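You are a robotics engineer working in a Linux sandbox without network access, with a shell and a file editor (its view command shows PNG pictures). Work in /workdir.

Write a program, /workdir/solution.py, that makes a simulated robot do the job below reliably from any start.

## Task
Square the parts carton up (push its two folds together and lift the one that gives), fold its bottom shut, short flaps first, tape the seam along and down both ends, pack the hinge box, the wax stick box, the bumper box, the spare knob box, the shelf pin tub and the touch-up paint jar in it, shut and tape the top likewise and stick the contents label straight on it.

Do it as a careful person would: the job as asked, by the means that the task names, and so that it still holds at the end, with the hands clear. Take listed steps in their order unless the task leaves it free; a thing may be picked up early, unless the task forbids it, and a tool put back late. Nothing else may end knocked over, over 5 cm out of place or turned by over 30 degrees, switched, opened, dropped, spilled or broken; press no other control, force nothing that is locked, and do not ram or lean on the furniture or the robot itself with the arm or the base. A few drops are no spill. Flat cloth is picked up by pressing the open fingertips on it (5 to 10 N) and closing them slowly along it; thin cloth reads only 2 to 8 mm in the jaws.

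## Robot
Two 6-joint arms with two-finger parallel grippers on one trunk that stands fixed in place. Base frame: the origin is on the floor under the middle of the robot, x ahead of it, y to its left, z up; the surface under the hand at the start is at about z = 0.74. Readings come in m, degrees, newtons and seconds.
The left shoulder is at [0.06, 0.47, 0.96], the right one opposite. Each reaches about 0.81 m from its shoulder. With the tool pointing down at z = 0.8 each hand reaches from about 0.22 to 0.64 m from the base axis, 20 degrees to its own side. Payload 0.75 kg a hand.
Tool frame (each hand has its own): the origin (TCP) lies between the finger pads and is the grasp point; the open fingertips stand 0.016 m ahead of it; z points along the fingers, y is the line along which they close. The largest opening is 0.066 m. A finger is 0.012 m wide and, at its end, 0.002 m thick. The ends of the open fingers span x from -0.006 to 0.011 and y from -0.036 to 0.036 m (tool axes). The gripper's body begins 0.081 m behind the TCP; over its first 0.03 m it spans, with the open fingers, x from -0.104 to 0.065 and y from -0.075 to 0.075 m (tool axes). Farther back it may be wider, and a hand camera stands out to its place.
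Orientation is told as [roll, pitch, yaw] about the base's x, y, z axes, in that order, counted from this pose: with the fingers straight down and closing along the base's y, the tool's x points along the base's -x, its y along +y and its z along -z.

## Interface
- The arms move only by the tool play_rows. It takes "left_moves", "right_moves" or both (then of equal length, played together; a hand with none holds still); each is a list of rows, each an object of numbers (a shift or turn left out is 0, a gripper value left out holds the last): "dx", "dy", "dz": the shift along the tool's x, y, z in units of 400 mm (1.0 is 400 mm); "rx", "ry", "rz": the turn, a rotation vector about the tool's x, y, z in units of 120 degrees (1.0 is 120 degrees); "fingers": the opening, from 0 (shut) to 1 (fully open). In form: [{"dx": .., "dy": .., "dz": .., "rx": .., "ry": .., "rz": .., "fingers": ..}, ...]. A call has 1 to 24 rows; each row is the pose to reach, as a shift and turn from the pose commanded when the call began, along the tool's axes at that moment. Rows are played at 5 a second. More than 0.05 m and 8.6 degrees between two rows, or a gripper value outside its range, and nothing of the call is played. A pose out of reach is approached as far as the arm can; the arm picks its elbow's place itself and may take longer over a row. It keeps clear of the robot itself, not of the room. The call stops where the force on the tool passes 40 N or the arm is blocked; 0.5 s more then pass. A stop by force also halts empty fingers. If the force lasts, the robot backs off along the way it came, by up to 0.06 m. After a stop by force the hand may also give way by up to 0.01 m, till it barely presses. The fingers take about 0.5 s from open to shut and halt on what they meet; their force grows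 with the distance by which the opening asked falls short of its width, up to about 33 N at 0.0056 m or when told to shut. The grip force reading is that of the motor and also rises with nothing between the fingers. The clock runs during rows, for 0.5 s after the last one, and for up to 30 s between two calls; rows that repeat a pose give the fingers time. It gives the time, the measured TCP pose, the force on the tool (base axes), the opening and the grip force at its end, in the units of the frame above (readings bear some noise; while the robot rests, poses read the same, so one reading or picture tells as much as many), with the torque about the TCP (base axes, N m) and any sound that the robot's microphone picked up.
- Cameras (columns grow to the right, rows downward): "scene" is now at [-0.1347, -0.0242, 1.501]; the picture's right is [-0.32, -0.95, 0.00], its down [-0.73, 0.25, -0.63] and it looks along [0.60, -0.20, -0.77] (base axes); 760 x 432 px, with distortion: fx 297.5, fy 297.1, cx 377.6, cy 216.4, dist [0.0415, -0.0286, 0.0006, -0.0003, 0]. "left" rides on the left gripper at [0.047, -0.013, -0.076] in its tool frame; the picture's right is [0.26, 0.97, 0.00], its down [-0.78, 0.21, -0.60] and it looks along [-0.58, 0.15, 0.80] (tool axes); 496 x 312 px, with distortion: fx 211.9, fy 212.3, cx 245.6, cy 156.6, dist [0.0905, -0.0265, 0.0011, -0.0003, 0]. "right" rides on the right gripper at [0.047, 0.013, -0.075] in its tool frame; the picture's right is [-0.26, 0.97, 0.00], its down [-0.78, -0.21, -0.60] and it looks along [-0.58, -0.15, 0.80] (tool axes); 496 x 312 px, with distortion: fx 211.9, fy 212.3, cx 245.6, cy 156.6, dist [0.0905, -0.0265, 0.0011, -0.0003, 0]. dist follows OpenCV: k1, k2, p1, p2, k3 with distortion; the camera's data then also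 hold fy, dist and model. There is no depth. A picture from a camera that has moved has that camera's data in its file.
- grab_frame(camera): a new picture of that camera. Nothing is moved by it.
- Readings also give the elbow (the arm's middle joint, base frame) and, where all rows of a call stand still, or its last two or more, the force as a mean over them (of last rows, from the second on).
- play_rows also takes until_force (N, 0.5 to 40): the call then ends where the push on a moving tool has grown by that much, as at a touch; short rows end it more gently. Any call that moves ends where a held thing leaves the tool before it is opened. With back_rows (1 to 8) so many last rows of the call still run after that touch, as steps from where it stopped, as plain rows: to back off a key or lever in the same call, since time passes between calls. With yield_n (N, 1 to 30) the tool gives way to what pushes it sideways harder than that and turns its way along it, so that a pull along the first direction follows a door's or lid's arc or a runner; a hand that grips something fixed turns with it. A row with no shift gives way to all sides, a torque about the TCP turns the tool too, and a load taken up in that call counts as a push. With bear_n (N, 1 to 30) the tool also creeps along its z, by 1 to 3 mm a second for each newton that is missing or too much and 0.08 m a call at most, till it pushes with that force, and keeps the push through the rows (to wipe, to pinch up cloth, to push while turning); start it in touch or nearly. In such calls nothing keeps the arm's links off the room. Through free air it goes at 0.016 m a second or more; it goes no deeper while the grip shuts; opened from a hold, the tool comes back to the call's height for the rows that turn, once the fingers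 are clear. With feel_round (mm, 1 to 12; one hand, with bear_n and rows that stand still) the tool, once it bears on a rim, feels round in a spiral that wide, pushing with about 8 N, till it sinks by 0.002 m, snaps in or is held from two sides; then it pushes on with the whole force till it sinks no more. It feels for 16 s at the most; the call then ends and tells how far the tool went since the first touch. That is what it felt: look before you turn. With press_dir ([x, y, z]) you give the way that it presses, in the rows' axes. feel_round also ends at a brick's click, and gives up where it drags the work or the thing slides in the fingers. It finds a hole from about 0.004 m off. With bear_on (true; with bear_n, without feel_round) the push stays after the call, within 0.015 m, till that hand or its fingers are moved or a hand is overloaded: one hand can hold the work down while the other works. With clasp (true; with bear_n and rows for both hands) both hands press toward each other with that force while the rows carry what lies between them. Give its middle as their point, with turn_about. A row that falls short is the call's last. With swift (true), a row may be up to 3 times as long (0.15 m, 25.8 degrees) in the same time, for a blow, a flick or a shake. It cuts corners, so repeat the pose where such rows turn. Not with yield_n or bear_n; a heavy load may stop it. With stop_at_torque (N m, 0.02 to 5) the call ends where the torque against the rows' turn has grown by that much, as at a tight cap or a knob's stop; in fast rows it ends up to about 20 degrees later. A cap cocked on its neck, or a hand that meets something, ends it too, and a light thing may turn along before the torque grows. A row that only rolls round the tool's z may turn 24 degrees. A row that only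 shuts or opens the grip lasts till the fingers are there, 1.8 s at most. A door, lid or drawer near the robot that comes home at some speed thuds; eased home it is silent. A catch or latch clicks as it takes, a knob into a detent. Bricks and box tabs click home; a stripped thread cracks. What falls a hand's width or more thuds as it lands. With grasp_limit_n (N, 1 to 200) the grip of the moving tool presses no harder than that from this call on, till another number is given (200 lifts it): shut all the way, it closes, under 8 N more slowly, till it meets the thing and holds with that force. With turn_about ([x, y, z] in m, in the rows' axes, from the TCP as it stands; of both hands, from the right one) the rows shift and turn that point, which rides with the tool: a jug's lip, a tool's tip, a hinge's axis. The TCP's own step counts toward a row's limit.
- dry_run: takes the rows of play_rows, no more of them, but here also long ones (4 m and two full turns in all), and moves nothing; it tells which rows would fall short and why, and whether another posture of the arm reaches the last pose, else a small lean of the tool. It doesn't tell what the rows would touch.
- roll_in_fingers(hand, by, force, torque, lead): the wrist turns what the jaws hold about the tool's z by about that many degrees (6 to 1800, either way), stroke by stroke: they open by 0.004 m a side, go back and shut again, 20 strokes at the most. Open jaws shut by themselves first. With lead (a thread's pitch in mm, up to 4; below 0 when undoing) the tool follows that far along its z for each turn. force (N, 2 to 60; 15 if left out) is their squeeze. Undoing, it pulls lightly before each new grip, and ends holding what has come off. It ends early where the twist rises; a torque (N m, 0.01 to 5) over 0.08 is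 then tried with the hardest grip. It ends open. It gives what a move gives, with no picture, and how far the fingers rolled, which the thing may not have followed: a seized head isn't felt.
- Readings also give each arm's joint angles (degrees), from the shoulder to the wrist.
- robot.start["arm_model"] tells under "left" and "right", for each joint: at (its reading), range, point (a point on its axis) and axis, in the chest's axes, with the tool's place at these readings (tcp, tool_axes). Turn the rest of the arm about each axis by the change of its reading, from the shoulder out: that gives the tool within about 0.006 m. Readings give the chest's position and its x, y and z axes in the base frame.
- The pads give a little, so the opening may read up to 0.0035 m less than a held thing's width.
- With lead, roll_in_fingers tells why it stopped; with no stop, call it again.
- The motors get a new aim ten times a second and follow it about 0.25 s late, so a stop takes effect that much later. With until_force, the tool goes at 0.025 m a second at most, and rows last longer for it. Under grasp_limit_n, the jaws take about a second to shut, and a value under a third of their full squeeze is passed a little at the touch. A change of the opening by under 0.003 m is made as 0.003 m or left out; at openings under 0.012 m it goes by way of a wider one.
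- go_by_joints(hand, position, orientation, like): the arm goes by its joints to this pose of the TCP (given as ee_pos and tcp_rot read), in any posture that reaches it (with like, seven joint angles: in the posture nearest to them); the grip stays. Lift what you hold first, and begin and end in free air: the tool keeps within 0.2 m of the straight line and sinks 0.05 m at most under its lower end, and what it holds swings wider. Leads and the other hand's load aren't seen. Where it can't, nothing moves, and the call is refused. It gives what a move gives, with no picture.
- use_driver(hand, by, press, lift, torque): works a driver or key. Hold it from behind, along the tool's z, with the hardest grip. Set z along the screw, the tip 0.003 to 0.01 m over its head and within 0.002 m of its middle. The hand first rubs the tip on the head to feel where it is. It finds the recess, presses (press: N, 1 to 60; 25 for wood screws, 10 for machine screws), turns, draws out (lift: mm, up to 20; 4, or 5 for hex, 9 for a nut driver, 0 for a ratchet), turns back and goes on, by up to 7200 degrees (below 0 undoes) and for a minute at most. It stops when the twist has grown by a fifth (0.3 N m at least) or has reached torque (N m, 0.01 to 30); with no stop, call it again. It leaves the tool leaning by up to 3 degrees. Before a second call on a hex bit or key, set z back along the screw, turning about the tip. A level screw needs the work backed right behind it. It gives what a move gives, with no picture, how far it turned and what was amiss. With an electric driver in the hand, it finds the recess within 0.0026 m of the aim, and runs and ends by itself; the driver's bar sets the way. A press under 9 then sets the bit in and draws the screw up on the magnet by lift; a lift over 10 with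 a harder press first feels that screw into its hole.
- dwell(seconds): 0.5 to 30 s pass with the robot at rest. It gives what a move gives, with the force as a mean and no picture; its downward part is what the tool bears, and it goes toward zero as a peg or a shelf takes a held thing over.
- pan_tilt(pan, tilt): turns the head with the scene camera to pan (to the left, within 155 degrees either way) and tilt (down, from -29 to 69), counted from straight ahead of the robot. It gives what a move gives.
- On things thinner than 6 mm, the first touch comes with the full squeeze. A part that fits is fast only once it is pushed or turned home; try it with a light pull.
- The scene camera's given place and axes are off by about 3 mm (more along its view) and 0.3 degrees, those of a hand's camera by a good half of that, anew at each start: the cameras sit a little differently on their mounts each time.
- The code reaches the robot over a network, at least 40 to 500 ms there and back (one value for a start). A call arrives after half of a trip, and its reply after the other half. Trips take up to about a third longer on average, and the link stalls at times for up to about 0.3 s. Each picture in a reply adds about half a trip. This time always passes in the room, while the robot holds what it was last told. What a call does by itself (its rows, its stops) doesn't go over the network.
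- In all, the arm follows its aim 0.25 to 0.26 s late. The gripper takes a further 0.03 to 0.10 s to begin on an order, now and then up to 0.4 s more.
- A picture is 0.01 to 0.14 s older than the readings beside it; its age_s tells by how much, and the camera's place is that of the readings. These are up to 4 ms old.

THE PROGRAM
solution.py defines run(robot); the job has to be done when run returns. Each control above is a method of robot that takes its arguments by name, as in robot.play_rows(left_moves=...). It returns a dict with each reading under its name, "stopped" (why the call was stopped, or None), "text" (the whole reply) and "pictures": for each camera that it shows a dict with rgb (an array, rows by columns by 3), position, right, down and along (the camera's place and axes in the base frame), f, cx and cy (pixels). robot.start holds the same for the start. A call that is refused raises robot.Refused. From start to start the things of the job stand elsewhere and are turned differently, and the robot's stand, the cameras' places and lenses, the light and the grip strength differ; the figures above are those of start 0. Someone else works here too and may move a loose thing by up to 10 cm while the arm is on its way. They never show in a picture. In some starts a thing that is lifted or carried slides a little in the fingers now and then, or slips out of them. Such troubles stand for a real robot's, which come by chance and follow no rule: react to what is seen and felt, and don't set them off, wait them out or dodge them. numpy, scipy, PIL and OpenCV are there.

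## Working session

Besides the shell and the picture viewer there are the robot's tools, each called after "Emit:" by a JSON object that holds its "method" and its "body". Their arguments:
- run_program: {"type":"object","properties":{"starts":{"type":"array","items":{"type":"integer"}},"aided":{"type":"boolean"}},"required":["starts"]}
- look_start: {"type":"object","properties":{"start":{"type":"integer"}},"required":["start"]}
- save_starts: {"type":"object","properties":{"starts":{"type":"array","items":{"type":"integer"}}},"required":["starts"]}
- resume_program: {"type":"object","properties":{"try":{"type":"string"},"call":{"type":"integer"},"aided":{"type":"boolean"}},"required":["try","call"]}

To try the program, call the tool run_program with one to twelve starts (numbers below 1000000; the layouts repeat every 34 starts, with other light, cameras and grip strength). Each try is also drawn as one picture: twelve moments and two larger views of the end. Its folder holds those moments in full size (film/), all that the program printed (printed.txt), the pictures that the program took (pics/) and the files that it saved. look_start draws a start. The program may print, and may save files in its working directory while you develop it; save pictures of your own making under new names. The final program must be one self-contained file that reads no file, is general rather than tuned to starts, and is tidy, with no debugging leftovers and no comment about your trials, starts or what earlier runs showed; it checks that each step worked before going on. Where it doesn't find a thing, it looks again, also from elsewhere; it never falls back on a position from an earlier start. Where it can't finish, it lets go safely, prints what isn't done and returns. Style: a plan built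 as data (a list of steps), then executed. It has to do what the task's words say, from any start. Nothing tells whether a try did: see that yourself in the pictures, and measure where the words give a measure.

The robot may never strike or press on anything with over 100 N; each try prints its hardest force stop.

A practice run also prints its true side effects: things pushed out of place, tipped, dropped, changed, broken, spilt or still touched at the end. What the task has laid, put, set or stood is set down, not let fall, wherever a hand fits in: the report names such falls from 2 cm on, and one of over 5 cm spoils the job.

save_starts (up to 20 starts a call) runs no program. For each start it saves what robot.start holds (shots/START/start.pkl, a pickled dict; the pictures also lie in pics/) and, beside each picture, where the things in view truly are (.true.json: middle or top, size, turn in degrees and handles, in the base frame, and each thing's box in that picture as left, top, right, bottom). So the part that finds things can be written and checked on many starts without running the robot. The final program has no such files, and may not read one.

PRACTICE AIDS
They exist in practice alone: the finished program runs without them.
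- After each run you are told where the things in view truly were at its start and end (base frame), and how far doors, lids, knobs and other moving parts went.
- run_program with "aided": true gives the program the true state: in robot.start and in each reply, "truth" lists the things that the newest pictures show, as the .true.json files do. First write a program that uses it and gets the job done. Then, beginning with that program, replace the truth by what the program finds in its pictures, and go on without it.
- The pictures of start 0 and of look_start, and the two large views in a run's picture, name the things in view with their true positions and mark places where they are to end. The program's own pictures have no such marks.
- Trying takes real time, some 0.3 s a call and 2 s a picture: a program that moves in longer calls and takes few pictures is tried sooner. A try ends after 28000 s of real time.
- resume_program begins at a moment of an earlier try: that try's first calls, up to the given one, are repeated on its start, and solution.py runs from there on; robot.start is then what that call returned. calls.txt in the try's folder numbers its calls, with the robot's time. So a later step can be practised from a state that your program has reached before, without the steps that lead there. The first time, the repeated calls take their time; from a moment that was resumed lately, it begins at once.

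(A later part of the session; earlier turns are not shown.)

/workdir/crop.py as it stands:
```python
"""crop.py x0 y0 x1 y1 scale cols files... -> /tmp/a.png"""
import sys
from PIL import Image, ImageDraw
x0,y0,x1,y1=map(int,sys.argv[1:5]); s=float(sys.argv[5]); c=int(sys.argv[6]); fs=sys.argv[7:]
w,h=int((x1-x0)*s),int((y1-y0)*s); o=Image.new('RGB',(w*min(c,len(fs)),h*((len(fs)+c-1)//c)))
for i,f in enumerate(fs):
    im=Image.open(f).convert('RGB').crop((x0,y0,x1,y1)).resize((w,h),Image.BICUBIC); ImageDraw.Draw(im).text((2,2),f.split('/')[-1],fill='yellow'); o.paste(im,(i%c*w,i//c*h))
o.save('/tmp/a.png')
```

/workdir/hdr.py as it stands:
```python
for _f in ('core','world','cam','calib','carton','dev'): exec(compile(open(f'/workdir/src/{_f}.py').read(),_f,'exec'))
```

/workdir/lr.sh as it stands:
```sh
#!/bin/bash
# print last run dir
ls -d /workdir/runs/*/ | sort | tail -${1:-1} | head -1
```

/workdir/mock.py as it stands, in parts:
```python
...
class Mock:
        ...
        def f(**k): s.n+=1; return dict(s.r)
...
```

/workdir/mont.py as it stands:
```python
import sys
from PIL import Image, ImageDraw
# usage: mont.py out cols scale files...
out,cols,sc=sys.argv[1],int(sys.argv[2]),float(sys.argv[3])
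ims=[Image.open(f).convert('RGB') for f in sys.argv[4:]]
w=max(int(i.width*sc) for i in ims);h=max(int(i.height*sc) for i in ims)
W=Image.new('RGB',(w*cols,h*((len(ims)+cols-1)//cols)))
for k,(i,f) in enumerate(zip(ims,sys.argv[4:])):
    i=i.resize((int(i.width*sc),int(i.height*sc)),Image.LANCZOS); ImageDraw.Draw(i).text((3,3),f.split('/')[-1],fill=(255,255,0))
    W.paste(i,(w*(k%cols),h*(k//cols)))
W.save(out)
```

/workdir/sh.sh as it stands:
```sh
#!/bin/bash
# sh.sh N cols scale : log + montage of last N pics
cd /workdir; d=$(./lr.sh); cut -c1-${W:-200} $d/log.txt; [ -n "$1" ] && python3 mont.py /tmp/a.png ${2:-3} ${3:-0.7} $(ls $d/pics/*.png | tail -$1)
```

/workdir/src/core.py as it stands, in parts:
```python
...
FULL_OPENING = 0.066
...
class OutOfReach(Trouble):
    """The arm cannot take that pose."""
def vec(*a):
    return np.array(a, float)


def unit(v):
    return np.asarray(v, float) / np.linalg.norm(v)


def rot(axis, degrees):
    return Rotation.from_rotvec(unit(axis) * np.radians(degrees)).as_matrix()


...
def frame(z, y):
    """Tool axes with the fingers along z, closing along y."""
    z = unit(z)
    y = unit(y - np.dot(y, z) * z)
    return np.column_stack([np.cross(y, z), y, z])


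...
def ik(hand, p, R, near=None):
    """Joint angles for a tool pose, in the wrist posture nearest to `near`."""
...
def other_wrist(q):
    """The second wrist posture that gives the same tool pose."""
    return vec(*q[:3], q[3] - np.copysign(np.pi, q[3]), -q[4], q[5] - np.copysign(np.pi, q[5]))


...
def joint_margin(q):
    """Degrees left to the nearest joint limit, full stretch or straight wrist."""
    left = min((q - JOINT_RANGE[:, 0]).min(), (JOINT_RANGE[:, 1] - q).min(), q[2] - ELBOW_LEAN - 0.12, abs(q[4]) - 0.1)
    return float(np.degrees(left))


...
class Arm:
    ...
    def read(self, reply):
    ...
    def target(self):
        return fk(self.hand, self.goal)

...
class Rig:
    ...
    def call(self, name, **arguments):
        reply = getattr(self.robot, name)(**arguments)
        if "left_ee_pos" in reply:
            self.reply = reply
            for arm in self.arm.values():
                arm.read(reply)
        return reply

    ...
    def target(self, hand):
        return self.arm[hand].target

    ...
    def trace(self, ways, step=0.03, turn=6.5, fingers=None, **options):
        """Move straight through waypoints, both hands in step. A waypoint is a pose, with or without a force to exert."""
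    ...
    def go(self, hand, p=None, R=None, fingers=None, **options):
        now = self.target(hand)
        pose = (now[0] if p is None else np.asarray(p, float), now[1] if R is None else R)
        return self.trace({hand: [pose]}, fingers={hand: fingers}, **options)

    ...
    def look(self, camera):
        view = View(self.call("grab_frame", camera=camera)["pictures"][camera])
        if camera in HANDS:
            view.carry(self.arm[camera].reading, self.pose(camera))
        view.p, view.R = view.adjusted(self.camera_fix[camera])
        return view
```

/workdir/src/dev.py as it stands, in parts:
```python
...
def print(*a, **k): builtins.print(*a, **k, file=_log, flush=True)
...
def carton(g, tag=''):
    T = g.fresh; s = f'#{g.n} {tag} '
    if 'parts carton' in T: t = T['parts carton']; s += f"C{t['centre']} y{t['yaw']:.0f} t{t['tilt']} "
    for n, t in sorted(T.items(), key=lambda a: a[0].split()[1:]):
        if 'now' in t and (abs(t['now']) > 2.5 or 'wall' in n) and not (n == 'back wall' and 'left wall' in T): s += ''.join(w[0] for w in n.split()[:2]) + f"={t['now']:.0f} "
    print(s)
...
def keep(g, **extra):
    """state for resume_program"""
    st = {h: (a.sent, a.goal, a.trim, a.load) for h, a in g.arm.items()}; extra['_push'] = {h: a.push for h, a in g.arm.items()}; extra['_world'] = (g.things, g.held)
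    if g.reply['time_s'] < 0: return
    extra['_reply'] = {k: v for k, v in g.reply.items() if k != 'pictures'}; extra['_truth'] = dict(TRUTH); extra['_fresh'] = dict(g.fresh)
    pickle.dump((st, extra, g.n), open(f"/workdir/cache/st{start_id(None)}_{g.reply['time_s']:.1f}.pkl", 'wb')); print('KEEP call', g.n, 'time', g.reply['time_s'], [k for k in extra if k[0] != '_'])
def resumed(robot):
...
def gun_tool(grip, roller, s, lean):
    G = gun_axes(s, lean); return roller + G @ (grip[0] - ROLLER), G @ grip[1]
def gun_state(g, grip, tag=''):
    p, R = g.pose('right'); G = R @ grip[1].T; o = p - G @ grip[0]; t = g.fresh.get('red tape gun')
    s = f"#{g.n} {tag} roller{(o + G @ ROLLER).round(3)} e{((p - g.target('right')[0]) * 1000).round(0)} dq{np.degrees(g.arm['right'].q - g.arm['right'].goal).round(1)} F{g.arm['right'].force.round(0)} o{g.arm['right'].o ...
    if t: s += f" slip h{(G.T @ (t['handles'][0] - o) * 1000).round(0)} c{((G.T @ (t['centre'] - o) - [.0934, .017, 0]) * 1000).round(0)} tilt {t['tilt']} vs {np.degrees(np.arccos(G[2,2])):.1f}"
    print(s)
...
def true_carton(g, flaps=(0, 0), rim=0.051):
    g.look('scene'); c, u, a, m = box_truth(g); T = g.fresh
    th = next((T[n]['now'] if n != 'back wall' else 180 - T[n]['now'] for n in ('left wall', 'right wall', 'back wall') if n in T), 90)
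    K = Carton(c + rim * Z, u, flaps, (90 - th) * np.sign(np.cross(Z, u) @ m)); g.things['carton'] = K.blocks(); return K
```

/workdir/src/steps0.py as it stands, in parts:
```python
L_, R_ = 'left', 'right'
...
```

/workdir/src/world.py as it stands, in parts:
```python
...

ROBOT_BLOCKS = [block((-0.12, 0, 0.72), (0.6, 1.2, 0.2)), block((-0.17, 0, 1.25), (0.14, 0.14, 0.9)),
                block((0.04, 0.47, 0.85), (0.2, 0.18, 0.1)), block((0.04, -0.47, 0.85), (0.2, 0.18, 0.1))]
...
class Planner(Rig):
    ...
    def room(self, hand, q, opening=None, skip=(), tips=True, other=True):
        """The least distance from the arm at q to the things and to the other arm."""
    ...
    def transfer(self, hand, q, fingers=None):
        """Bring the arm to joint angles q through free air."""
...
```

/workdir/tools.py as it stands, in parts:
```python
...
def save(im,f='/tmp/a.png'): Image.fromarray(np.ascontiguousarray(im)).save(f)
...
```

View /tmp/b.png

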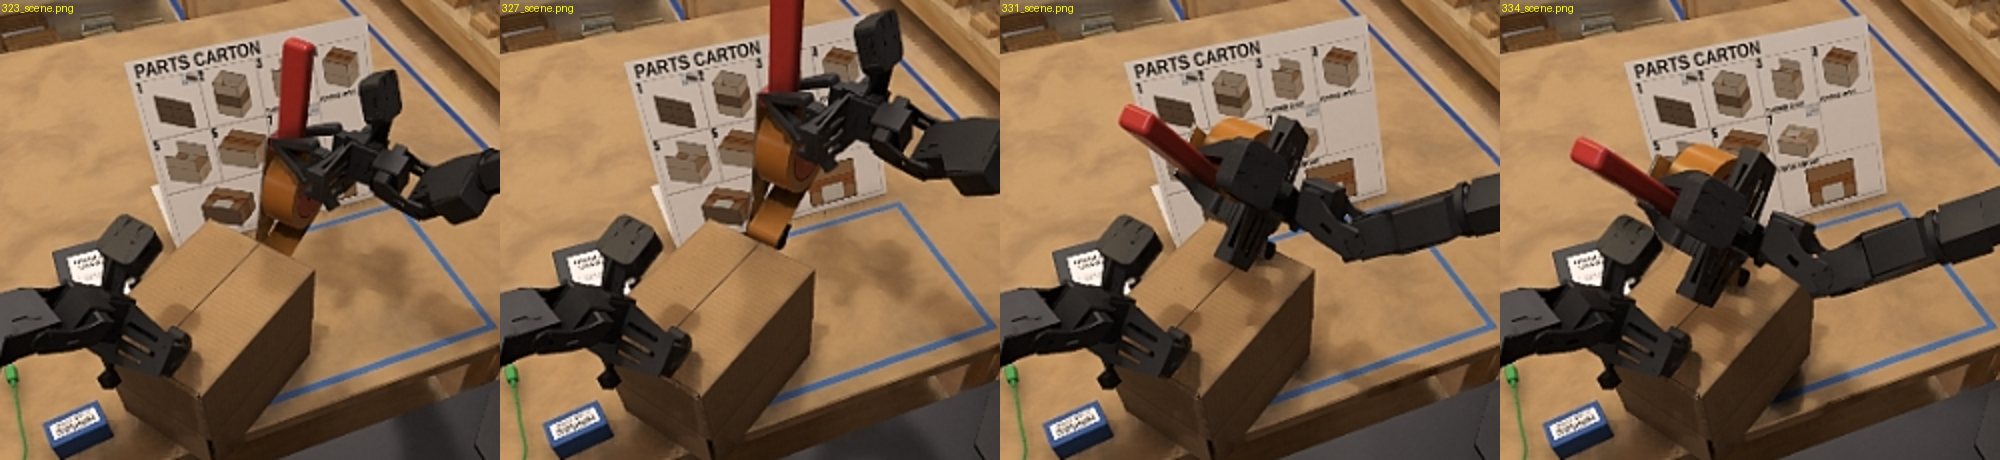

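```bash
cd /workdir && d=$(./lr.sh); python3 crop.py 130 60 380 290 2.4 3 $(ls $d/pics/*left.png | tail -3); ls $d/film; grep -i -c . $d/printed.txt
```

```text
00_543s.png
01_573s.png
02_587s.png
03_587s.png
04_602s.png
05_608s.png
06_612s.png
07_615s.png
08_622s.png
09_622s.png
10_624s.png
11_625s.png
0
```

View /tmp/a.png

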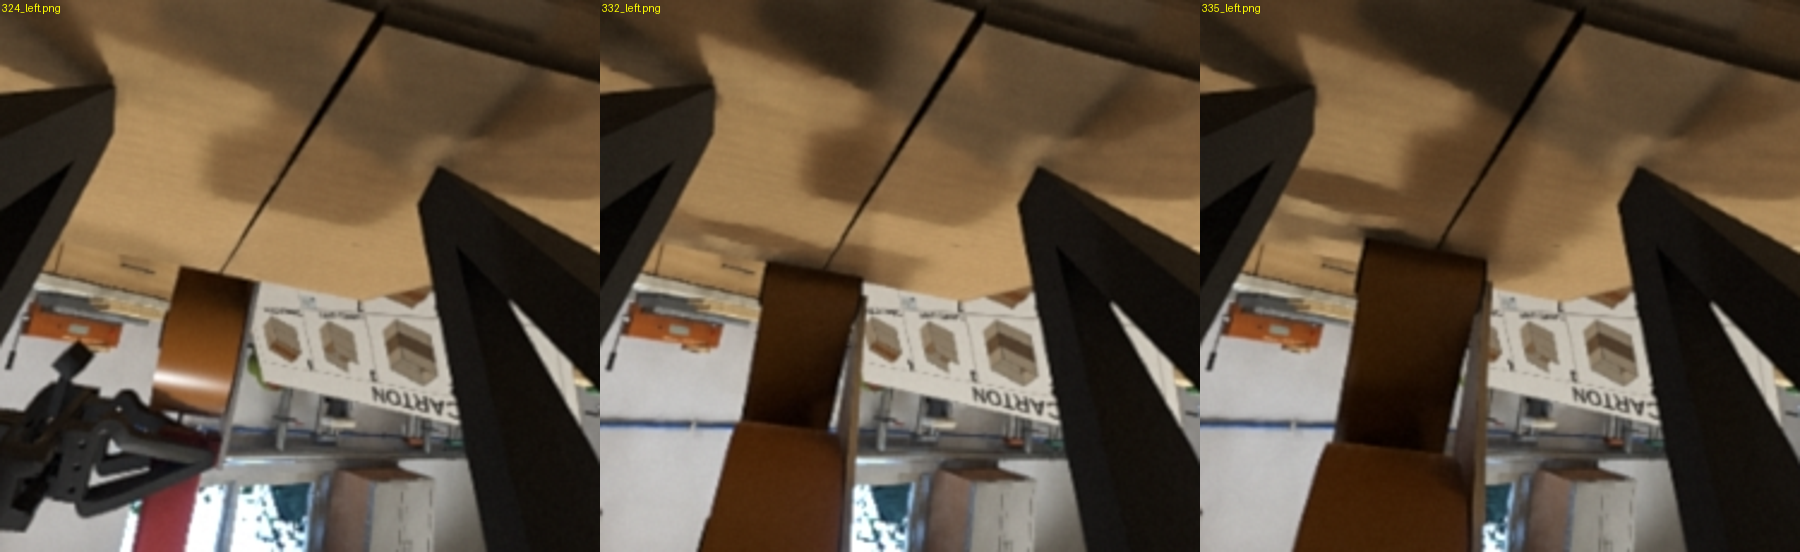

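```bash
cd /workdir && d=$(./lr.sh); tail -3 $d/calls.txt; python3 - <<'E'
from PIL import Image
a=Image.open('/workdir/runs/048_start0/film.png'); print(a.size); w,h=a.size
a.crop((0,int(h*.55),w,h)).save('/tmp/a.png')
E
```

```text
279 624.5 s play_rows
280 624.5 s grab_frame
281 624.6 s grab_frame
(1280, 1000)
```

View /tmp/a.png

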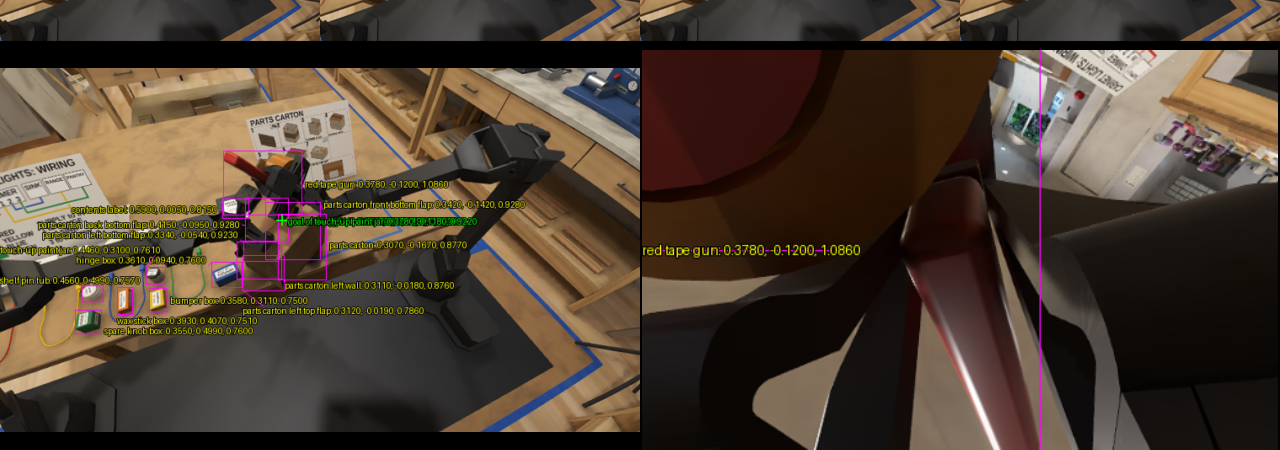

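```bash
cd /workdir && cat >> src/world.py <<'E'

    def view_from(self, hand, eye, point):
        """Take a picture of a point with a hand's camera from about the place `eye`."""
        now, options = self.arm[hand].goal, []
        along = unit(point - eye)
        for spin in range(0, 360, 20):
            R = rot(along, spin) @ frame(along, np.cross(Z + 0.01 * X, along)) @ frame(CAMERA_AXIS[hand], Y).T
            try:
                first = ik(hand, eye - R @ CAMERA_PLACE[hand], R)
            except OutOfReach:
                continue
            options += [(np.abs(q - now).sum(), q) for q in (first, other_wrist(first))
                        if joint_margin(q) > 8 and self.room(hand, q, FULL_OPENING) > 0.025]
        if not options:
            raise OutOfReach(f"the {hand} camera cannot look from {np.round(eye, 2)}")
        self.transfer(hand, min(options, key=lambda option: option[0])[1], 1)
        self.call("dwell", seconds=0.5)
        return self.look(hand)
E
python3 - <<'E'
s=open('/workdir/src/world.py').read()
s=s.replace("ROBOT_BLOCKS = [",'''CAMERA_PLACE = {"left": vec(0.047, -0.013, -0.076), "right": vec(0.047, 0.013, -0.076)}
CAMERA_AXIS = {"left": vec(-0.5, 0.14, 0.85), "right": vec(-0.5, -0.14, 0.85)}
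ROBOT_BLOCKS = [''',1)
open('/workdir/src/world.py','w').write(s)
E
cat hdr.py - > solution.py <<'E'
exec(open('/workdir/src/steps0.py').read()); exec(open('/workdir/src/steps1.py').read())
def run(robot):
    g,ex=resumed(robot); grip=ex['grip']
    K=true_carton(g,(90,90)); s=-K.along
    def to(a,h,l,f=(0,0),tag=''):
        g.trace({R_:[(*gun_tool(grip,K.at(a,0,h),s,l),f[0]*s-f[1]*Z)]},step=0.01); gun_state(g,grip,tag); carton(g)
    p,R=g.target(L_); g.trace({L_:[(p+.01*Z,R)]},step=.005); carton(g); g.go(L_,p+.02*Z+.12*s); carton(g)
    g.view_from(L_,vec(.5,.12,1.05),K.at(0,0,0)); carton(g)
    to(-.03,.0165,40,(0,5)); g.look(L_)
    to(-.12,.0165,50,(0,5)); g.look(L_); g.look('scene')
    to(-.133,.012,55,(-1,2)); to(-.137,0,58,(-1,0)); g.look(L_)
    to(-.137,-.03,58,(-1,0)); to(-.137,-.06,58,(-1,0)); g.look(L_); g.look('scene')
    keep(g,grip=grip)
    for l in (50,42,34,26): to(-.137-max(0,46-l)*.00045,-.06,l,(-1,0)); g.look(L_)
    to(-.2,-.06,26); g.look(L_); g.look('scene')
E
python3 mock.py 0 624.5
```

```text
mock ok
```

Emit:
{"method": "resume_program", "body": {"try": "048_start0", "call": 281, "aided": true}}

```text
start 0: the program ran to its end; ended at 658 s after 32 calls; force stops 0; side effects: spares tape gun is still touched; picture: runs/049_start0/film.png
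truly, at the start (base frame, m): hinge box middle [0.308, 0.049, 0.76], turned 97.0 degrees; parts carton inside top [0.425, -0.26, 0.828], turned -90.0 degrees; wax stick box middle [0.345, -0.045, 0.751], turned -89.0 degrees; bumper box middle [0.424, 0.112, 0.75], turned 159.0 degrees; spare knob box middle [0.42, -0.045, 0.76], turned -89.0 degrees; shelf pin tub middle [0.502, 0.003, 0.757], turned 146.0 degrees; touch-up paint jar middle [0.414, 0.019, 0.761], turned -159.0 degrees; contents label middle [0.59, 0.005, 0.815], turned -90.0 degrees; parts carton front bottom flap middle [0.376, -0.26, 0.742], turned to 0.0 degrees (shut 90.0, open 0.0); parts carton left bottom flap middle [0.38, -0.225, 0.749], turned to 0.0 degrees (shut 90.0, open 0.0); parts carton back bottom flap middle [0.376, -0.43, 0.752], turned to 0.0 degrees (shut 90.0, open 0.0); parts carton left wall middle [0.47, -0.225, 0.749], turned to 2.0 degrees (shut 90.0, open 0.0); parts carton back wall middle [0.47, -0.43, 0.752], turned to 178.0 degrees (shut 90.0, open 0.0); parts carton left top flap middle [0.56, -0.225, 0.749], turned to 0.0 degrees (shut 90.0, open 0.0); parts carton front top flap middle [0.564, -0.26, 0.742], turned to 0.0 degrees (shut 90.0, open 0.0); parts carton back top flap middle [0.564, -0.43, 0.752], turned to 0.0 degrees (shut 90.0, open 0.0)
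truly, at the end (base frame, m): parts carton middle [0.31, -0.173, 0.876], turned -57.0 degrees; hinge box middle [0.361, 0.094, 0.76], turned 98.0 degrees; parts carton inside top [0.383, -0.126, 0.921], turned -57.0 degrees; wax stick box middle [0.393, 0.407, 0.751], turned 1.0 degrees; bumper box middle [0.358, 0.311, 0.75], turned -179.0 degrees; spare knob box middle [0.355, 0.499, 0.76], turned 0.0 degrees; shelf pin tub middle [0.456, 0.499, 0.757], turned -165.0 degrees; touch-up paint jar middle [0.446, 0.31, 0.761], turned -106.0 degrees; contents label middle [0.59, 0.005, 0.815], turned -90.0 degrees; red tape gun middle [0.255, 0.062, 1.03], turned -53.0 degrees; parts carton back bottom flap middle [0.421, -0.103, 0.936], turned to 78.6 degrees (shut 90.0, open 0.0); parts carton left bottom flap middle [0.34, -0.061, 0.924], turned to 89.2 degrees (shut 90.0, open 0.0); parts carton back wall middle [0.456, -0.08, 0.876], turned to 90.7 degrees (shut 90.0, open 0.0); parts carton left wall middle [0.317, -0.024, 0.876], turned to 89.3 degrees (shut 90.0, open 0.0); parts carton front bottom flap middle [0.345, -0.15, 0.936], turned to 78.6 degrees (shut 90.0, open 0.0); parts carton right bottom flap middle [0.427, -0.192, 0.924], turned to 89.2 degrees (shut 90.0, open 0.0)
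truly, parts that move: parts carton front bottom flap turns from 90 (shut) to 0 (open) degrees: 0 at the start, 0 to 90.3 on the way, 78.6 at the end; parts carton left bottom flap turns from 90 (shut) to 0 (open) degrees: 0 at the start, 0 to 90.2 on the way, 89.2 at the end; parts carton back bottom flap turns from 90 (shut) to 0 (open) degrees: 0 at the start, 0 to 90.3 on the way, 78.6 at the end; parts carton left wall turns from 90 (shut) to 0 (open) degrees: 2 at the start, 2 to 89.5 on the way, 89.3 at the end; parts carton back wall turns from 90 (shut) to 0 (open) degrees: 178 at the start, 90.5 to 178 on the way, 90.7 at the end; parts carton left top flap turns from 90 (shut) to 0 (open) degrees: 0 at the start, 0 to 0 on the way, -0 at the end; parts carton front top flap turns from 90 (shut) to 0 (open) degrees: 0 at the start, 0 to 0 on the way, 0 at the end; parts carton back top flap turns from 90 (shut) to 0 (open) degrees: 0 at the start, 0 to 1.3 on the way, 1.3 at the end
```

```bash
cd /workdir && W=170 ./sh.sh; d=$(./lr.sh); python3 mont.py /tmp/a.png 4 1.0 $(ls $d/pics/*left.png | tail -10)
```

```text
   box c[ 0.38  -0.119  0.877] u[ 0.56 -0.83  0.01] a[ 0.01 -0.01 -1.  ] th89 n7 res1.6
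   >> 31 ['heard: snap, rip']
#31  C[0.306, -0.167, 0.876] y-57 t90 lb=90 fb=90 bb=90 lw=89 
#32  C[0.304, -0.165, 0.876] y-57 t90 lb=90 bb=90 fb=90 lw=89 
#38  C[0.304, -0.165, 0.876] y-57 t90 bb=90 lb=90 fb=89 lw=89 
#39  roller[ 0.361 -0.095  0.94 ] e[-1.  1. -5.] dq[-0.   0.1  0.4 -0.2  0.7  0.2] F[-1. -1. -5.] o0.0218 slip h[-2. -2.  0.] c[-2. -2. -0.] tilt 89 vs 89.2
#39  C[0.304, -0.165, 0.876] y-57 t90 bb=88 lb=90 fb=88 lw=89 
   >> 41 ['heard: snap']
#41  roller[ 0.31  -0.021  0.942] e[-1. -0. -4.] dq[ 0.  -0.2  0.6  0.2  0.6 -0. ] F[ 1. -3. -4.] o0.0218 slip h[-2. -2.  0.] c[-2. -2. -0.] tilt 89 vs 89.3
#41  C[0.304, -0.165, 0.876] y-57 t90 bb=86 lb=90 fb=87 lw=89 
#44  roller[ 0.305 -0.01   0.944] e[ 0. -2.  5.] dq[-0.1 -0.9  0.6 -0.1  0.5  0.5] F[ 0. -8. -5.] o0.0218 slip h[-2. -2.  1.] c[-2. -1. -0.] tilt 90 vs 90.0
#44  C[0.304, -0.165, 0.876] y-57 t90 bb=79 lb=89 fb=79 lw=89 
#45  roller[ 0.303 -0.005  0.935] e[ 1. -2.  9.] dq[-0.1 -1.   0.1 -0.3  0.1  0.7] F[-0.  1. -3.] o0.0218 slip h[-3. -2.  1.] c[-2. -1. -1.] tilt 91 vs 90.6
#45  C[0.304, -0.165, 0.876] y-57 t90 bb=79 lb=89 fb=79 lw=89 
#47  roller[ 0.303 -0.005  0.904] e[ 1. -2.  8.] dq[-0.2 -1.2  0.6 -0.5  0.4  0.8] F[-0. -4. -5.] o0.0218 slip h[-2. -2. -0.] c[-2. -2.  0.] tilt 90 vs 90.4
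#47  C[0.304, -0.165, 0.876] y-57 t90 bb=79 lb=89 fb=79 lw=89 
#48  roller[ 0.303 -0.006  0.875] e[ 1. -3. 10.] dq[-0.2 -1.4  0.7 -0.2  0.4  0.6] F[ 0. -4. -4.] o0.0218 slip h[-2. -2.  1.] c[-2. -1. -0.] tilt 90 vs 90.3
#48  C[0.304, -0.165, 0.876] y-57 t90 bb=79 lb=89 fb=79 lw=89 
KEEP call 50 time 649.1 ['grip']
#51  roller[ 0.303 -0.003  0.869] e[1. 0. 2.] dq[-0.2 -0.1  0.  -0.5  0.2  0.9] F[-0.  4. -8.] o0.0218 slip h[-2. -2.  1.] c[-2. -2. -1.] tilt 90 vs 90.3
#51  C[0.304, -0.165, 0.876] y-57 t90 bb=79 lb=89 fb=79 lw=89 
#53  roller[ 0.302 -0.     0.868] e[1. 2. 1.] dq[-0.1  0.2 -0.4 -0.4  0.2  0.8] F[-0. 10. -6.] o0.0218 slip h[-2. -2.  1.] c[-2. -2. -0.] tilt 90 vs 90.2
#53  C[0.304, -0.165, 0.876] y-57 t90 bb=79 lb=89 fb=79 lw=89 
#55  roller[0.3   0.001 0.87 ] e[1. 0. 2.] dq[-0.2 -0.2 -0.1 -0.3  0.3  0.7] F[ 1.  7. -7.] o0.0218 slip h[-2. -2.  1.] c[-1. -2.  0.] tilt 90 vs 90.2
#55  C[0.305, -0.166, 0.876] y-57 t90 bb=79 lb=89 fb=79 lw=89 
#57  roller[0.297 0.005 0.871] e[0. 1. 3.] dq[-0.1 -0.1 -0.2 -0.4  0.2  0.8] F[-2.  5. -6.] o0.0218 slip h[-1. -2.  0.] c[-2. -2. -0.] tilt 91 vs 90.4
#57  C[0.31, -0.173, 0.876] y-57 t90 bb=79 lb=89 fb=79 lw=89 
#59  roller[0.265 0.05  0.877] e[-2. -0.  9.] dq[ 0.1 -0.8 -0.1 -0.1  0.1  0.3] F[-0. -2. -2.] o0.0218 slip h[-1. -2.  1.] c[-2. -1. -0.] tilt 91 vs 90.6
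#59  C[0.31, -0.173, 0.876] y-57 t90 bb=79 lb=89 fb=79 lw=89 
```

View /tmp/a.png

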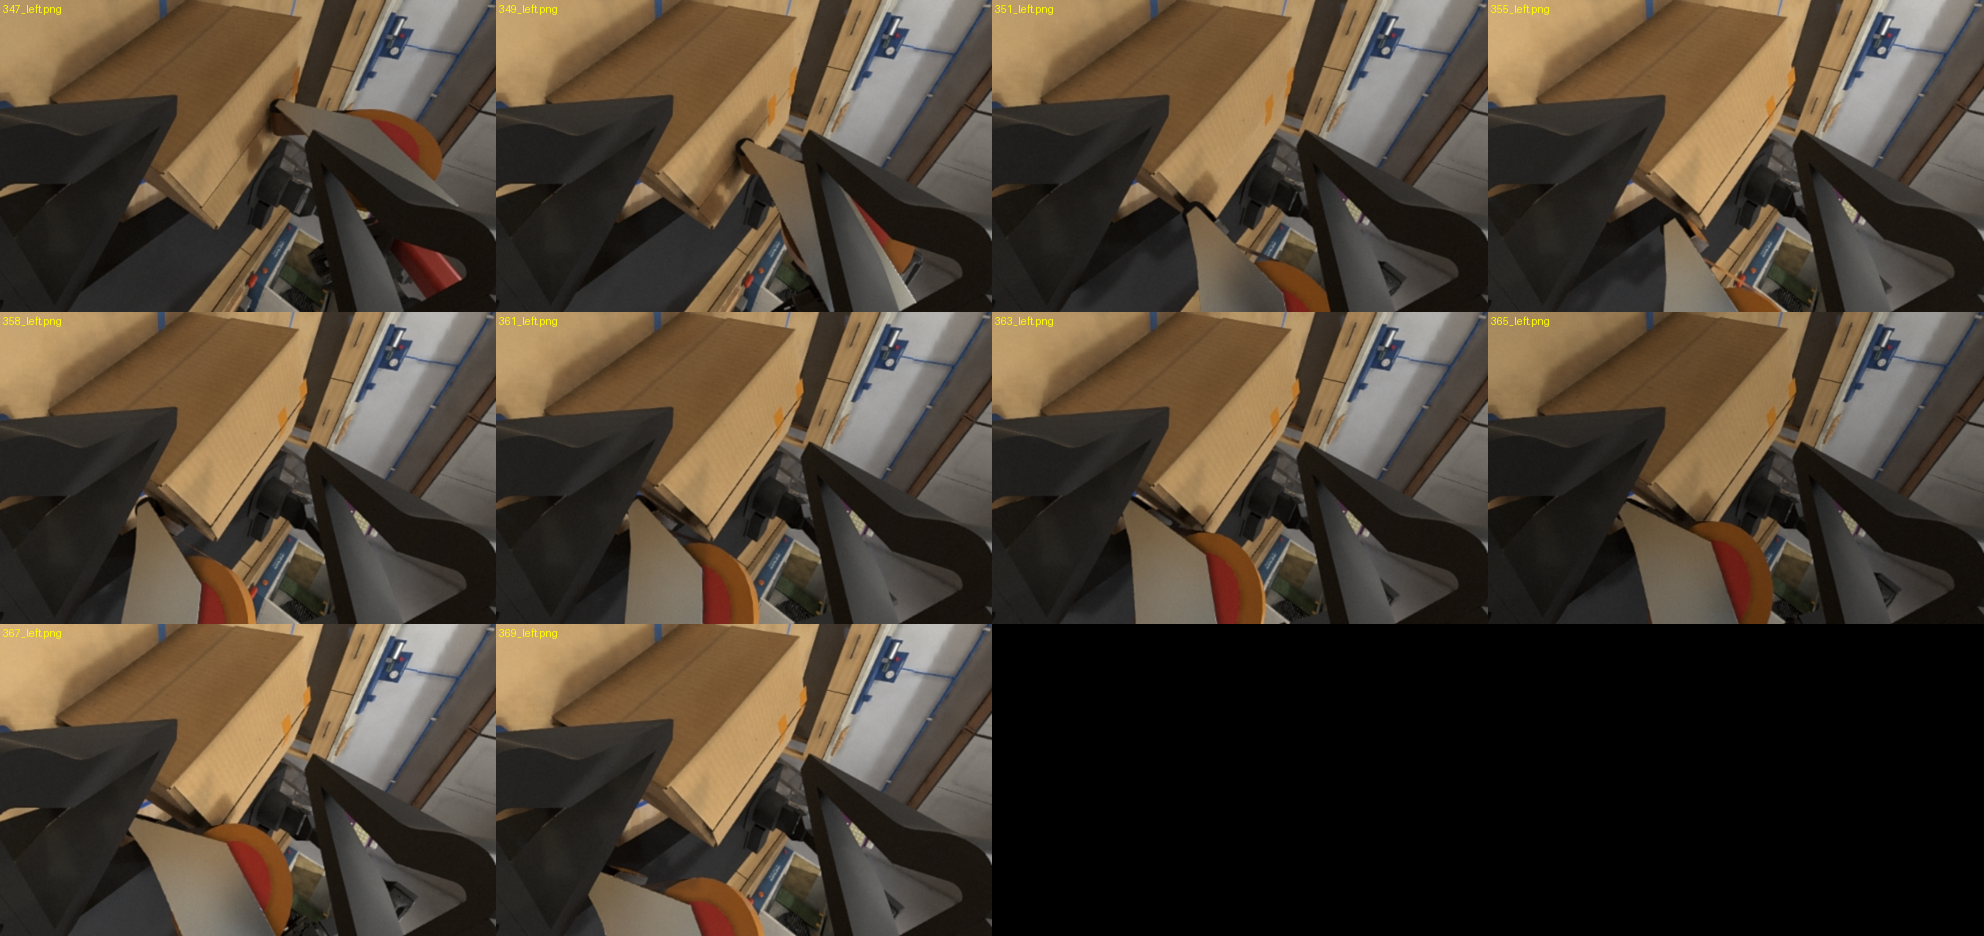

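```bash
cd /workdir; cat hdr.py - > solution.py <<'E'
exec(open('/workdir/src/steps0.py').read()); exec(open('/workdir/src/steps1.py').read())
def run(robot):
    g,ex=resumed(robot); grip=ex['grip']
    K=true_carton(g,(90,90)); s=-K.along
    def to(a,h,l,f=(0,0),tag=''):
        g.trace({R_:[(*gun_tool(grip,K.at(a,0,h),s,l),f[0]*s-f[1]*Z)]},step=0.01); gun_state(g,grip,f'{a} {h} {l} {f}'); carton(g)
    to(.15,-.06,-10); to(.135,-.06,-10,(2,0)); to(.133,-.06,-10,(7,0))
    to(.133,-.03,-10,(7,0)); to(.133,0,-5,(7,0))
    to(.130,.008,5,(5,6)); to(.12,.012,15,(0,10)); to(.10,.012,25,(0,10)); g.look('scene')
    to(.03,.012,25,(0,10)); g.look('scene')
    p,R=g.target(L_); g.trace({L_:[(p+.01*Z,R)]},step=.005); carton(g); g.go(L_,p+.02*Z+.12*s); carton(g)
    g.view_from(L_,vec(.45,.1,1.12),K.at(0,0,0)); carton(g)
    keep(g,grip=grip)
    to(-.03,.012,35,(0,10)); g.look(L_)
    to(-.11,.012,50,(0,10)); g.look(L_); g.look('scene')
    keep(g,grip=grip)
    to(-.128,.008,55,(-2,6)); to(-.133,0,58,(-3,0)); g.look(L_)
    to(-.133,-.03,58,(-3,0)); to(-.133,-.06,58,(-3,0)); g.look(L_); g.look('scene')
    to(-.2,-.06,58); g.look(L_); g.look('scene');  to(-.25,-.06,58); g.look(L_); g.look('scene')
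E
python3 mock.py 0 607.7
```

```text
mock ok
```

Emit:
{"method": "resume_program", "body": {"try": "048_start0", "call": 265, "aided": true}}

```text
start 0: the program ran to its end; ended at 654 s after 38 calls; force stops 0; side effects: spares tape gun is still touched; picture: runs/050_start0/film.png
truly, at the start (base frame, m): hinge box middle [0.308, 0.049, 0.76], turned 97.0 degrees; parts carton inside top [0.425, -0.26, 0.828], turned -90.0 degrees; wax stick box middle [0.345, -0.045, 0.751], turned -89.0 degrees; bumper box middle [0.424, 0.112, 0.75], turned 159.0 degrees; spare knob box middle [0.42, -0.045, 0.76], turned -89.0 degrees; shelf pin tub middle [0.502, 0.003, 0.757], turned 146.0 degrees; touch-up paint jar middle [0.414, 0.019, 0.761], turned -159.0 degrees; contents label middle [0.59, 0.005, 0.815], turned -90.0 degrees; parts carton front bottom flap middle [0.376, -0.26, 0.742], turned to 0.0 degrees (shut 90.0, open 0.0); parts carton left bottom flap middle [0.38, -0.225, 0.749], turned to 0.0 degrees (shut 90.0, open 0.0); parts carton back bottom flap middle [0.376, -0.43, 0.752], turned to 0.0 degrees (shut 90.0, open 0.0); parts carton left wall middle [0.47, -0.225, 0.749], turned to 2.0 degrees (shut 90.0, open 0.0); parts carton back wall middle [0.47, -0.43, 0.752], turned to 178.0 degrees (shut 90.0, open 0.0); parts carton left top flap middle [0.56, -0.225, 0.749], turned to 0.0 degrees (shut 90.0, open 0.0); parts carton front top flap middle [0.564, -0.26, 0.742], turned to 0.0 degrees (shut 90.0, open 0.0); parts carton back top flap middle [0.564, -0.43, 0.752], turned to 0.0 degrees (shut 90.0, open 0.0)
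truly, at the end (base frame, m): parts carton middle [0.316, -0.183, 0.876], turned -56.0 degrees; hinge box middle [0.361, 0.094, 0.76], turned 98.0 degrees; parts carton inside top [0.388, -0.135, 0.921], turned -56.0 degrees; wax stick box middle [0.393, 0.407, 0.751], turned 1.0 degrees; spare knob box middle [0.355, 0.499, 0.76], turned 0.0 degrees; shelf pin tub middle [0.456, 0.499, 0.757], turned -165.0 degrees; touch-up paint jar middle [0.446, 0.31, 0.761], turned -106.0 degrees; contents label middle [0.59, 0.005, 0.815], turned -90.0 degrees; red tape gun middle [0.185, 0.167, 0.999], turned -54.0 degrees; parts carton left bottom flap middle [0.345, -0.07, 0.923], turned to 89.9 degrees (shut 90.0, open 0.0); parts carton back bottom flap middle [0.426, -0.112, 0.927], turned to 90.2 degrees (shut 90.0, open 0.0); parts carton left wall middle [0.321, -0.034, 0.876], turned to 89.3 degrees (shut 90.0, open 0.0); parts carton back wall middle [0.462, -0.088, 0.876], turned to 90.7 degrees (shut 90.0, open 0.0); parts carton front bottom flap middle [0.352, -0.159, 0.927], turned to 90.1 degrees (shut 90.0, open 0.0); parts carton left top flap middle [0.321, -0.034, 0.787], turned to -0.0 degrees (shut 90.0, open 0.0); parts carton back top flap middle [0.461, -0.088, 0.783], turned to 1.0 degrees (shut 90.0, open 0.0)
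truly, parts that move: parts carton front bottom flap turns from 90 (shut) to 0 (open) degrees: 0 at the start, 0 to 90.3 on the way, 90.1 at the end; parts carton left bottom flap turns from 90 (shut) to 0 (open) degrees: 0 at the start, 0 to 90.2 on the way, 89.9 at the end; parts carton back bottom flap turns from 90 (shut) to 0 (open) degrees: 0 at the start, 0 to 90.3 on the way, 90.2 at the end; parts carton left wall turns from 90 (shut) to 0 (open) degrees: 2 at the start, 2 to 89.5 on the way, 89.3 at the end; parts carton back wall turns from 90 (shut) to 0 (open) degrees: 178 at the start, 90.5 to 178 on the way, 90.7 at the end; parts carton left top flap turns from 90 (shut) to 0 (open) degrees: 0 at the start, 0 to 0 on the way, -0 at the end; parts carton front top flap turns from 90 (shut) to 0 (open) degrees: 0 at the start, 0 to 0 on the way, 0 at the end; parts carton back top flap turns from 90 (shut) to 0 (open) degrees: 0 at the start, 0 to 1.3 on the way, 1 at the end
```

```bash
cd /workdir && W=150 ./sh.sh; d=$(./lr.sh); python3 mont.py /tmp/a.png 4 1.0 $(ls $d/pics/*left.png | tail -7)
```

```text
   box c[ 0.38  -0.12   0.877] u[ 0.56 -0.83  0.01] a[ 0.01 -0.01 -1.  ] th89 n7 res2.0
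#15 0.15 -0.06 -10 (0, 0) roller[ 0.463 -0.243  0.869] e[-1.  1.  1.] dq[ 0.1 -0.4  0.1 -0.4  0.3  0.5] F[-3. -0. -6.] o0.0218 slip h[-1. -2.  0.] c[-
#15  C[0.308, -0.167, 0.877] y-56 t90 lb=90 fb=90 bb=90 lw=89 
#16 0.135 -0.06 -10 (2, 0) roller[ 0.456 -0.232  0.868] e[-2.  2.  1.] dq[ 0.  -0.2  0.  -1.  -0.1 -0.4] F[ 3.  0. -6.] o0.0218 slip h[-1. -2. -1.] c[
#16  C[0.307, -0.167, 0.877] y-56 t90 lb=90 fb=90 bb=90 lw=89 
#17 0.133 -0.06 -10 (7, 0) roller[ 0.455 -0.231  0.866] e[-3.  5.  1.] dq[ 0.2 -0.2 -0.1 -1.6  0.2 -1.1] F[ 5. -1. -5.] o0.0218 slip h[-1. -3.  0.] c[
#17  C[0.307, -0.167, 0.877] y-56 t90 lb=90 fb=90 bb=90 rb=90 lw=89 
#18 0.133 -0.03 -10 (7, 0) roller[ 0.455 -0.23   0.896] e[-3.  6.  1.] dq[ 0.5 -0.1 -0.  -0.9 -0.1 -1.4] F[ 2. -4. -4.] o0.0218 slip h[-1. -2.  0.] c[
#18  C[0.307, -0.167, 0.877] y-56 t90 lb=90 fb=90 bb=90 lw=89 
#19 0.133 0 -5 (7, 0) roller[ 0.454 -0.229  0.928] e[-5.  6.  1.] dq[ 0.7 -0.4  0.2 -0.7 -0.  -1.5] F[ 1. -2. -8.] o0.0218 slip h[-1. -3. -0.] c[-1. -
#19  C[0.307, -0.167, 0.877] y-56 t90 lb=90 fb=90 bb=90 lw=89 
#20 0.13 0.008 5 (5, 6) roller[ 0.45  -0.232  0.928] e[-3.  3. -8.] dq[ 0.3  0.2  0.4 -1.2  0.8 -1. ] F[ 5.  1. -1.] o0.0218 slip h[-0. -3.  0.] c[-1.
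#20  C[0.307, -0.167, 0.877] y-56 t90 lb=90 fb=90 bb=90 lw=89 
   >> 21 ['heard: rip']
#21 0.12 0.012 15 (0, 10) roller[ 0.447 -0.235  0.921] e[  3.  -4. -20.] dq[-0.8  1.   1.1 -1.1  0.9 -1.6] F[ 4. -3. -4.] o0.0218 slip h[-1. -3.  0.] 
#21  C[0.307, -0.167, 0.877] y-56 t90 lb=90 fb=90 bb=90 lw=89 
   >> 22 ['heard: rip']
#22 0.1 0.012 25 (0, 10) roller[ 0.437 -0.218  0.929] e[ -0.  -3. -14.] dq[-0.2  0.3  1.1  0.6  0.7 -3.7] F[ 3. -3.  0.] o0.0226 slip h[-1. -7.  1.] c
#22  C[0.307, -0.167, 0.877] y-56 t90 lb=90 fb=90 bb=90 lw=89 
   >> 24 ['heard: rip, rip']
#24 0.03 0.012 25 (0, 10) roller[ 0.395 -0.152  0.932] e[ -2.  -0. -10.] dq[-0.   0.2  0.9 -0.3  0.6 -1.2] F[1. 0. 0.] o0.0233 slip h[  1. -10.   2.] 
#24  C[0.307, -0.167, 0.877] y-56 t90 lb=90 fb=90 bb=90 lw=89 
#26  C[0.307, -0.167, 0.876] y-56 t90 lb=90 fb=90 bb=90 rb=90 lw=89 
#27  C[0.306, -0.167, 0.876] y-56 t90 lb=90 bb=90 fb=90 rb=90 lw=89 
#33  C[0.306, -0.167, 0.876] y-56 t90 lb=90 bb=90 fb=90 lw=89 
KEEP call 33 time 635.2 ['grip']
   >> 34 ['heard: rip']
#34 -0.03 0.012 35 (0, 10) roller[ 0.361 -0.103  0.929] e[ -1.  -1. -13.] dq[-0.1  0.4  1.   0.4  0.6 -1.1] F[-0. -2. -2.] o0.0229 slip h[ 1. -8.  2.]
#34  C[0.306, -0.167, 0.876] y-56 t90 lb=90 bb=90 fb=90 lw=89 
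   >> 36 ['heard: snap']
#36 -0.11 0.012 50 (0, 10) roller[ 0.317 -0.036  0.929] e[ -1.  -2. -14.] dq[ 0.   0.4  1.2  0.5  0.6 -0.6] F[ 0. -5. -2.] o0.0226 slip h[ 0. -7.  2.]
#36  C[0.306, -0.167, 0.876] y-56 t90 lb=90 bb=90 fb=90 lw=89 
KEEP call 38 time 641.9 ['grip']
#39 -0.128 0.008 55 (-2, 6) roller[ 0.311 -0.021  0.934] e[ 3. -4. -5.] dq[-0.4 -0.4  1.1  0.2  0.6 -0.7] F[ 0. -9. -4.] o0.0222 slip h[ 1. -4.  3.] c
#39  C[0.306, -0.166, 0.877] y-56 t90 lb=90 bb=90 fb=90 lw=89 
#40 -0.133 0 58 (-3, 0) roller[ 0.309 -0.01   0.934] e[ 4. -3.  9.] dq[-0.5 -1.   0.3 -0.5  0.3  0.7] F[-1. -4. -4.] o0.0218 slip h[ 1. -3.  3.] c[ 1.
#40  C[0.306, -0.167, 0.876] y-56 t90 lb=90 bb=90 fb=90 lw=89 
   >> 42 ['heard: rip']
#42 -0.133 -0.03 58 (-3, 0) roller[ 0.311 -0.01   0.918] e[ 1. -2. 19.] dq[-0.3 -1.8  0.4 -1.3 -0.1 -1. ] F[-1. -8.  1.] o0.0218 slip h[ 0. -2.  2.] c
#42  C[0.311, -0.173, 0.876] y-56 t90 lb=90 bb=90 fb=90 lw=89 
#43 -0.133 -0.06 58 (-3, 0) roller[ 0.314 -0.012  0.899] e[-1. -0. 24.] dq[-0.1 -2.1  0.2 -1.8 -0.2 -3.8] F[-0.  2.  4.] o0.0229 slip h[-0. -7.  1.] c
#43  C[0.315, -0.184, 0.876] y-56 t90 lb=90 bb=90 fb=90 lw=89 
   >> 46 ['heard: snap']
#46 -0.2 -0.06 58 (0, 0) roller[0.266 0.05  0.876] e[-2.  1. 11.] dq[ 0.1 -1.   0.  -0.2  0.3  0.4] F[ 0. -6. -4.] o0.0218 slip h[ 1. -2.  1.] c[ 0. -
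#46  C[0.316, -0.183, 0.876] y-56 t90 lb=90 bb=90 fb=90 lw=89 
#49 -0.25 -0.06 58 (0, 0) roller[0.239 0.092 0.878] e[-1.  1. 14.] dq[ 0.  -1.1 -0.1 -0.3  0.5  0.5] F[ 1. -4. -4.] o0.0218 slip h[ 0. -1.  1.] c[ 1. 
#49  C[0.316, -0.183, 0.876] y-56 t90 lb=90 bb=90 fb=90 lw=89 
```

View /tmp/a.png

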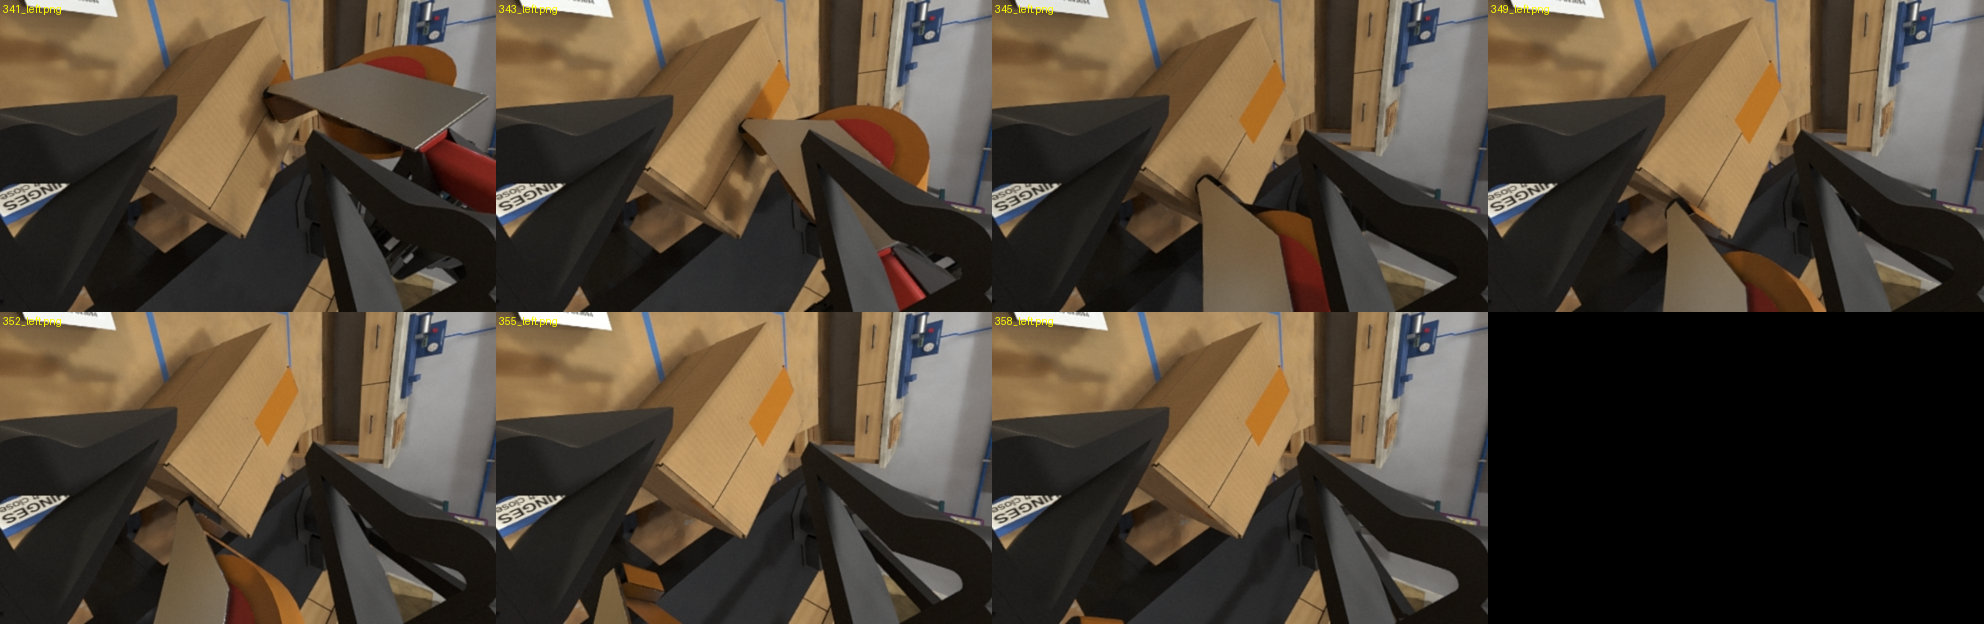

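```bash
cd /workdir && d=$(./lr.sh); python3 crop.py 200 60 420 280 2.2 4 $(ls $d/pics/*scene.png | tail -4); grep -o "slip.*" $d/log.txt
```

```text
slip h[-1. -2.  0.] c[-1. -2.  0.] tilt 90 vs 89.8
slip h[-1. -2. -1.] c[ 0. -2. -0.] tilt 90 vs 90.0
slip h[-1. -3.  0.] c[-1. -2. -1.] tilt 90 vs 89.8
slip h[-1. -2.  0.] c[-1. -2. -1.] tilt 90 vs 90.0
slip h[-1. -3. -0.] c[-1. -2. -0.] tilt 90 vs 90.1
slip h[-0. -3.  0.] c[-1. -1. -1.] tilt 89 vs 88.5
slip h[-1. -3.  0.] c[-1. -1. -1.] tilt 88 vs 87.0
slip h[-1. -7.  1.] c[-2.  1. -1.] tilt 89 vs 87.9
slip h[  1. -10.   2.] c[-2.  2. -1.] tilt 90 vs 88.6
slip h[ 1. -8.  2.] c[-2.  2. -1.] tilt 89 vs 88.2
slip h[ 0. -7.  2.] c[-1.  1. -1.] tilt 90 vs 88.3
slip h[ 1. -4.  3.] c[ 0. -0. -1.] tilt 91 vs 89.2
slip h[ 1. -3.  3.] c[ 1. -1. -1.] tilt 92 vs 90.6
slip h[ 0. -2.  2.] c[ 1. -1. -2.] tilt 93 vs 91.8
slip h[-0. -7.  1.] c[-3.  3. -1.] tilt 91 vs 92.4
slip h[ 1. -2.  1.] c[ 0. -1.  0.] tilt 90 vs 90.5
slip h[ 0. -1.  1.] c[ 1. -2. -0.] tilt 91 vs 90.7
```

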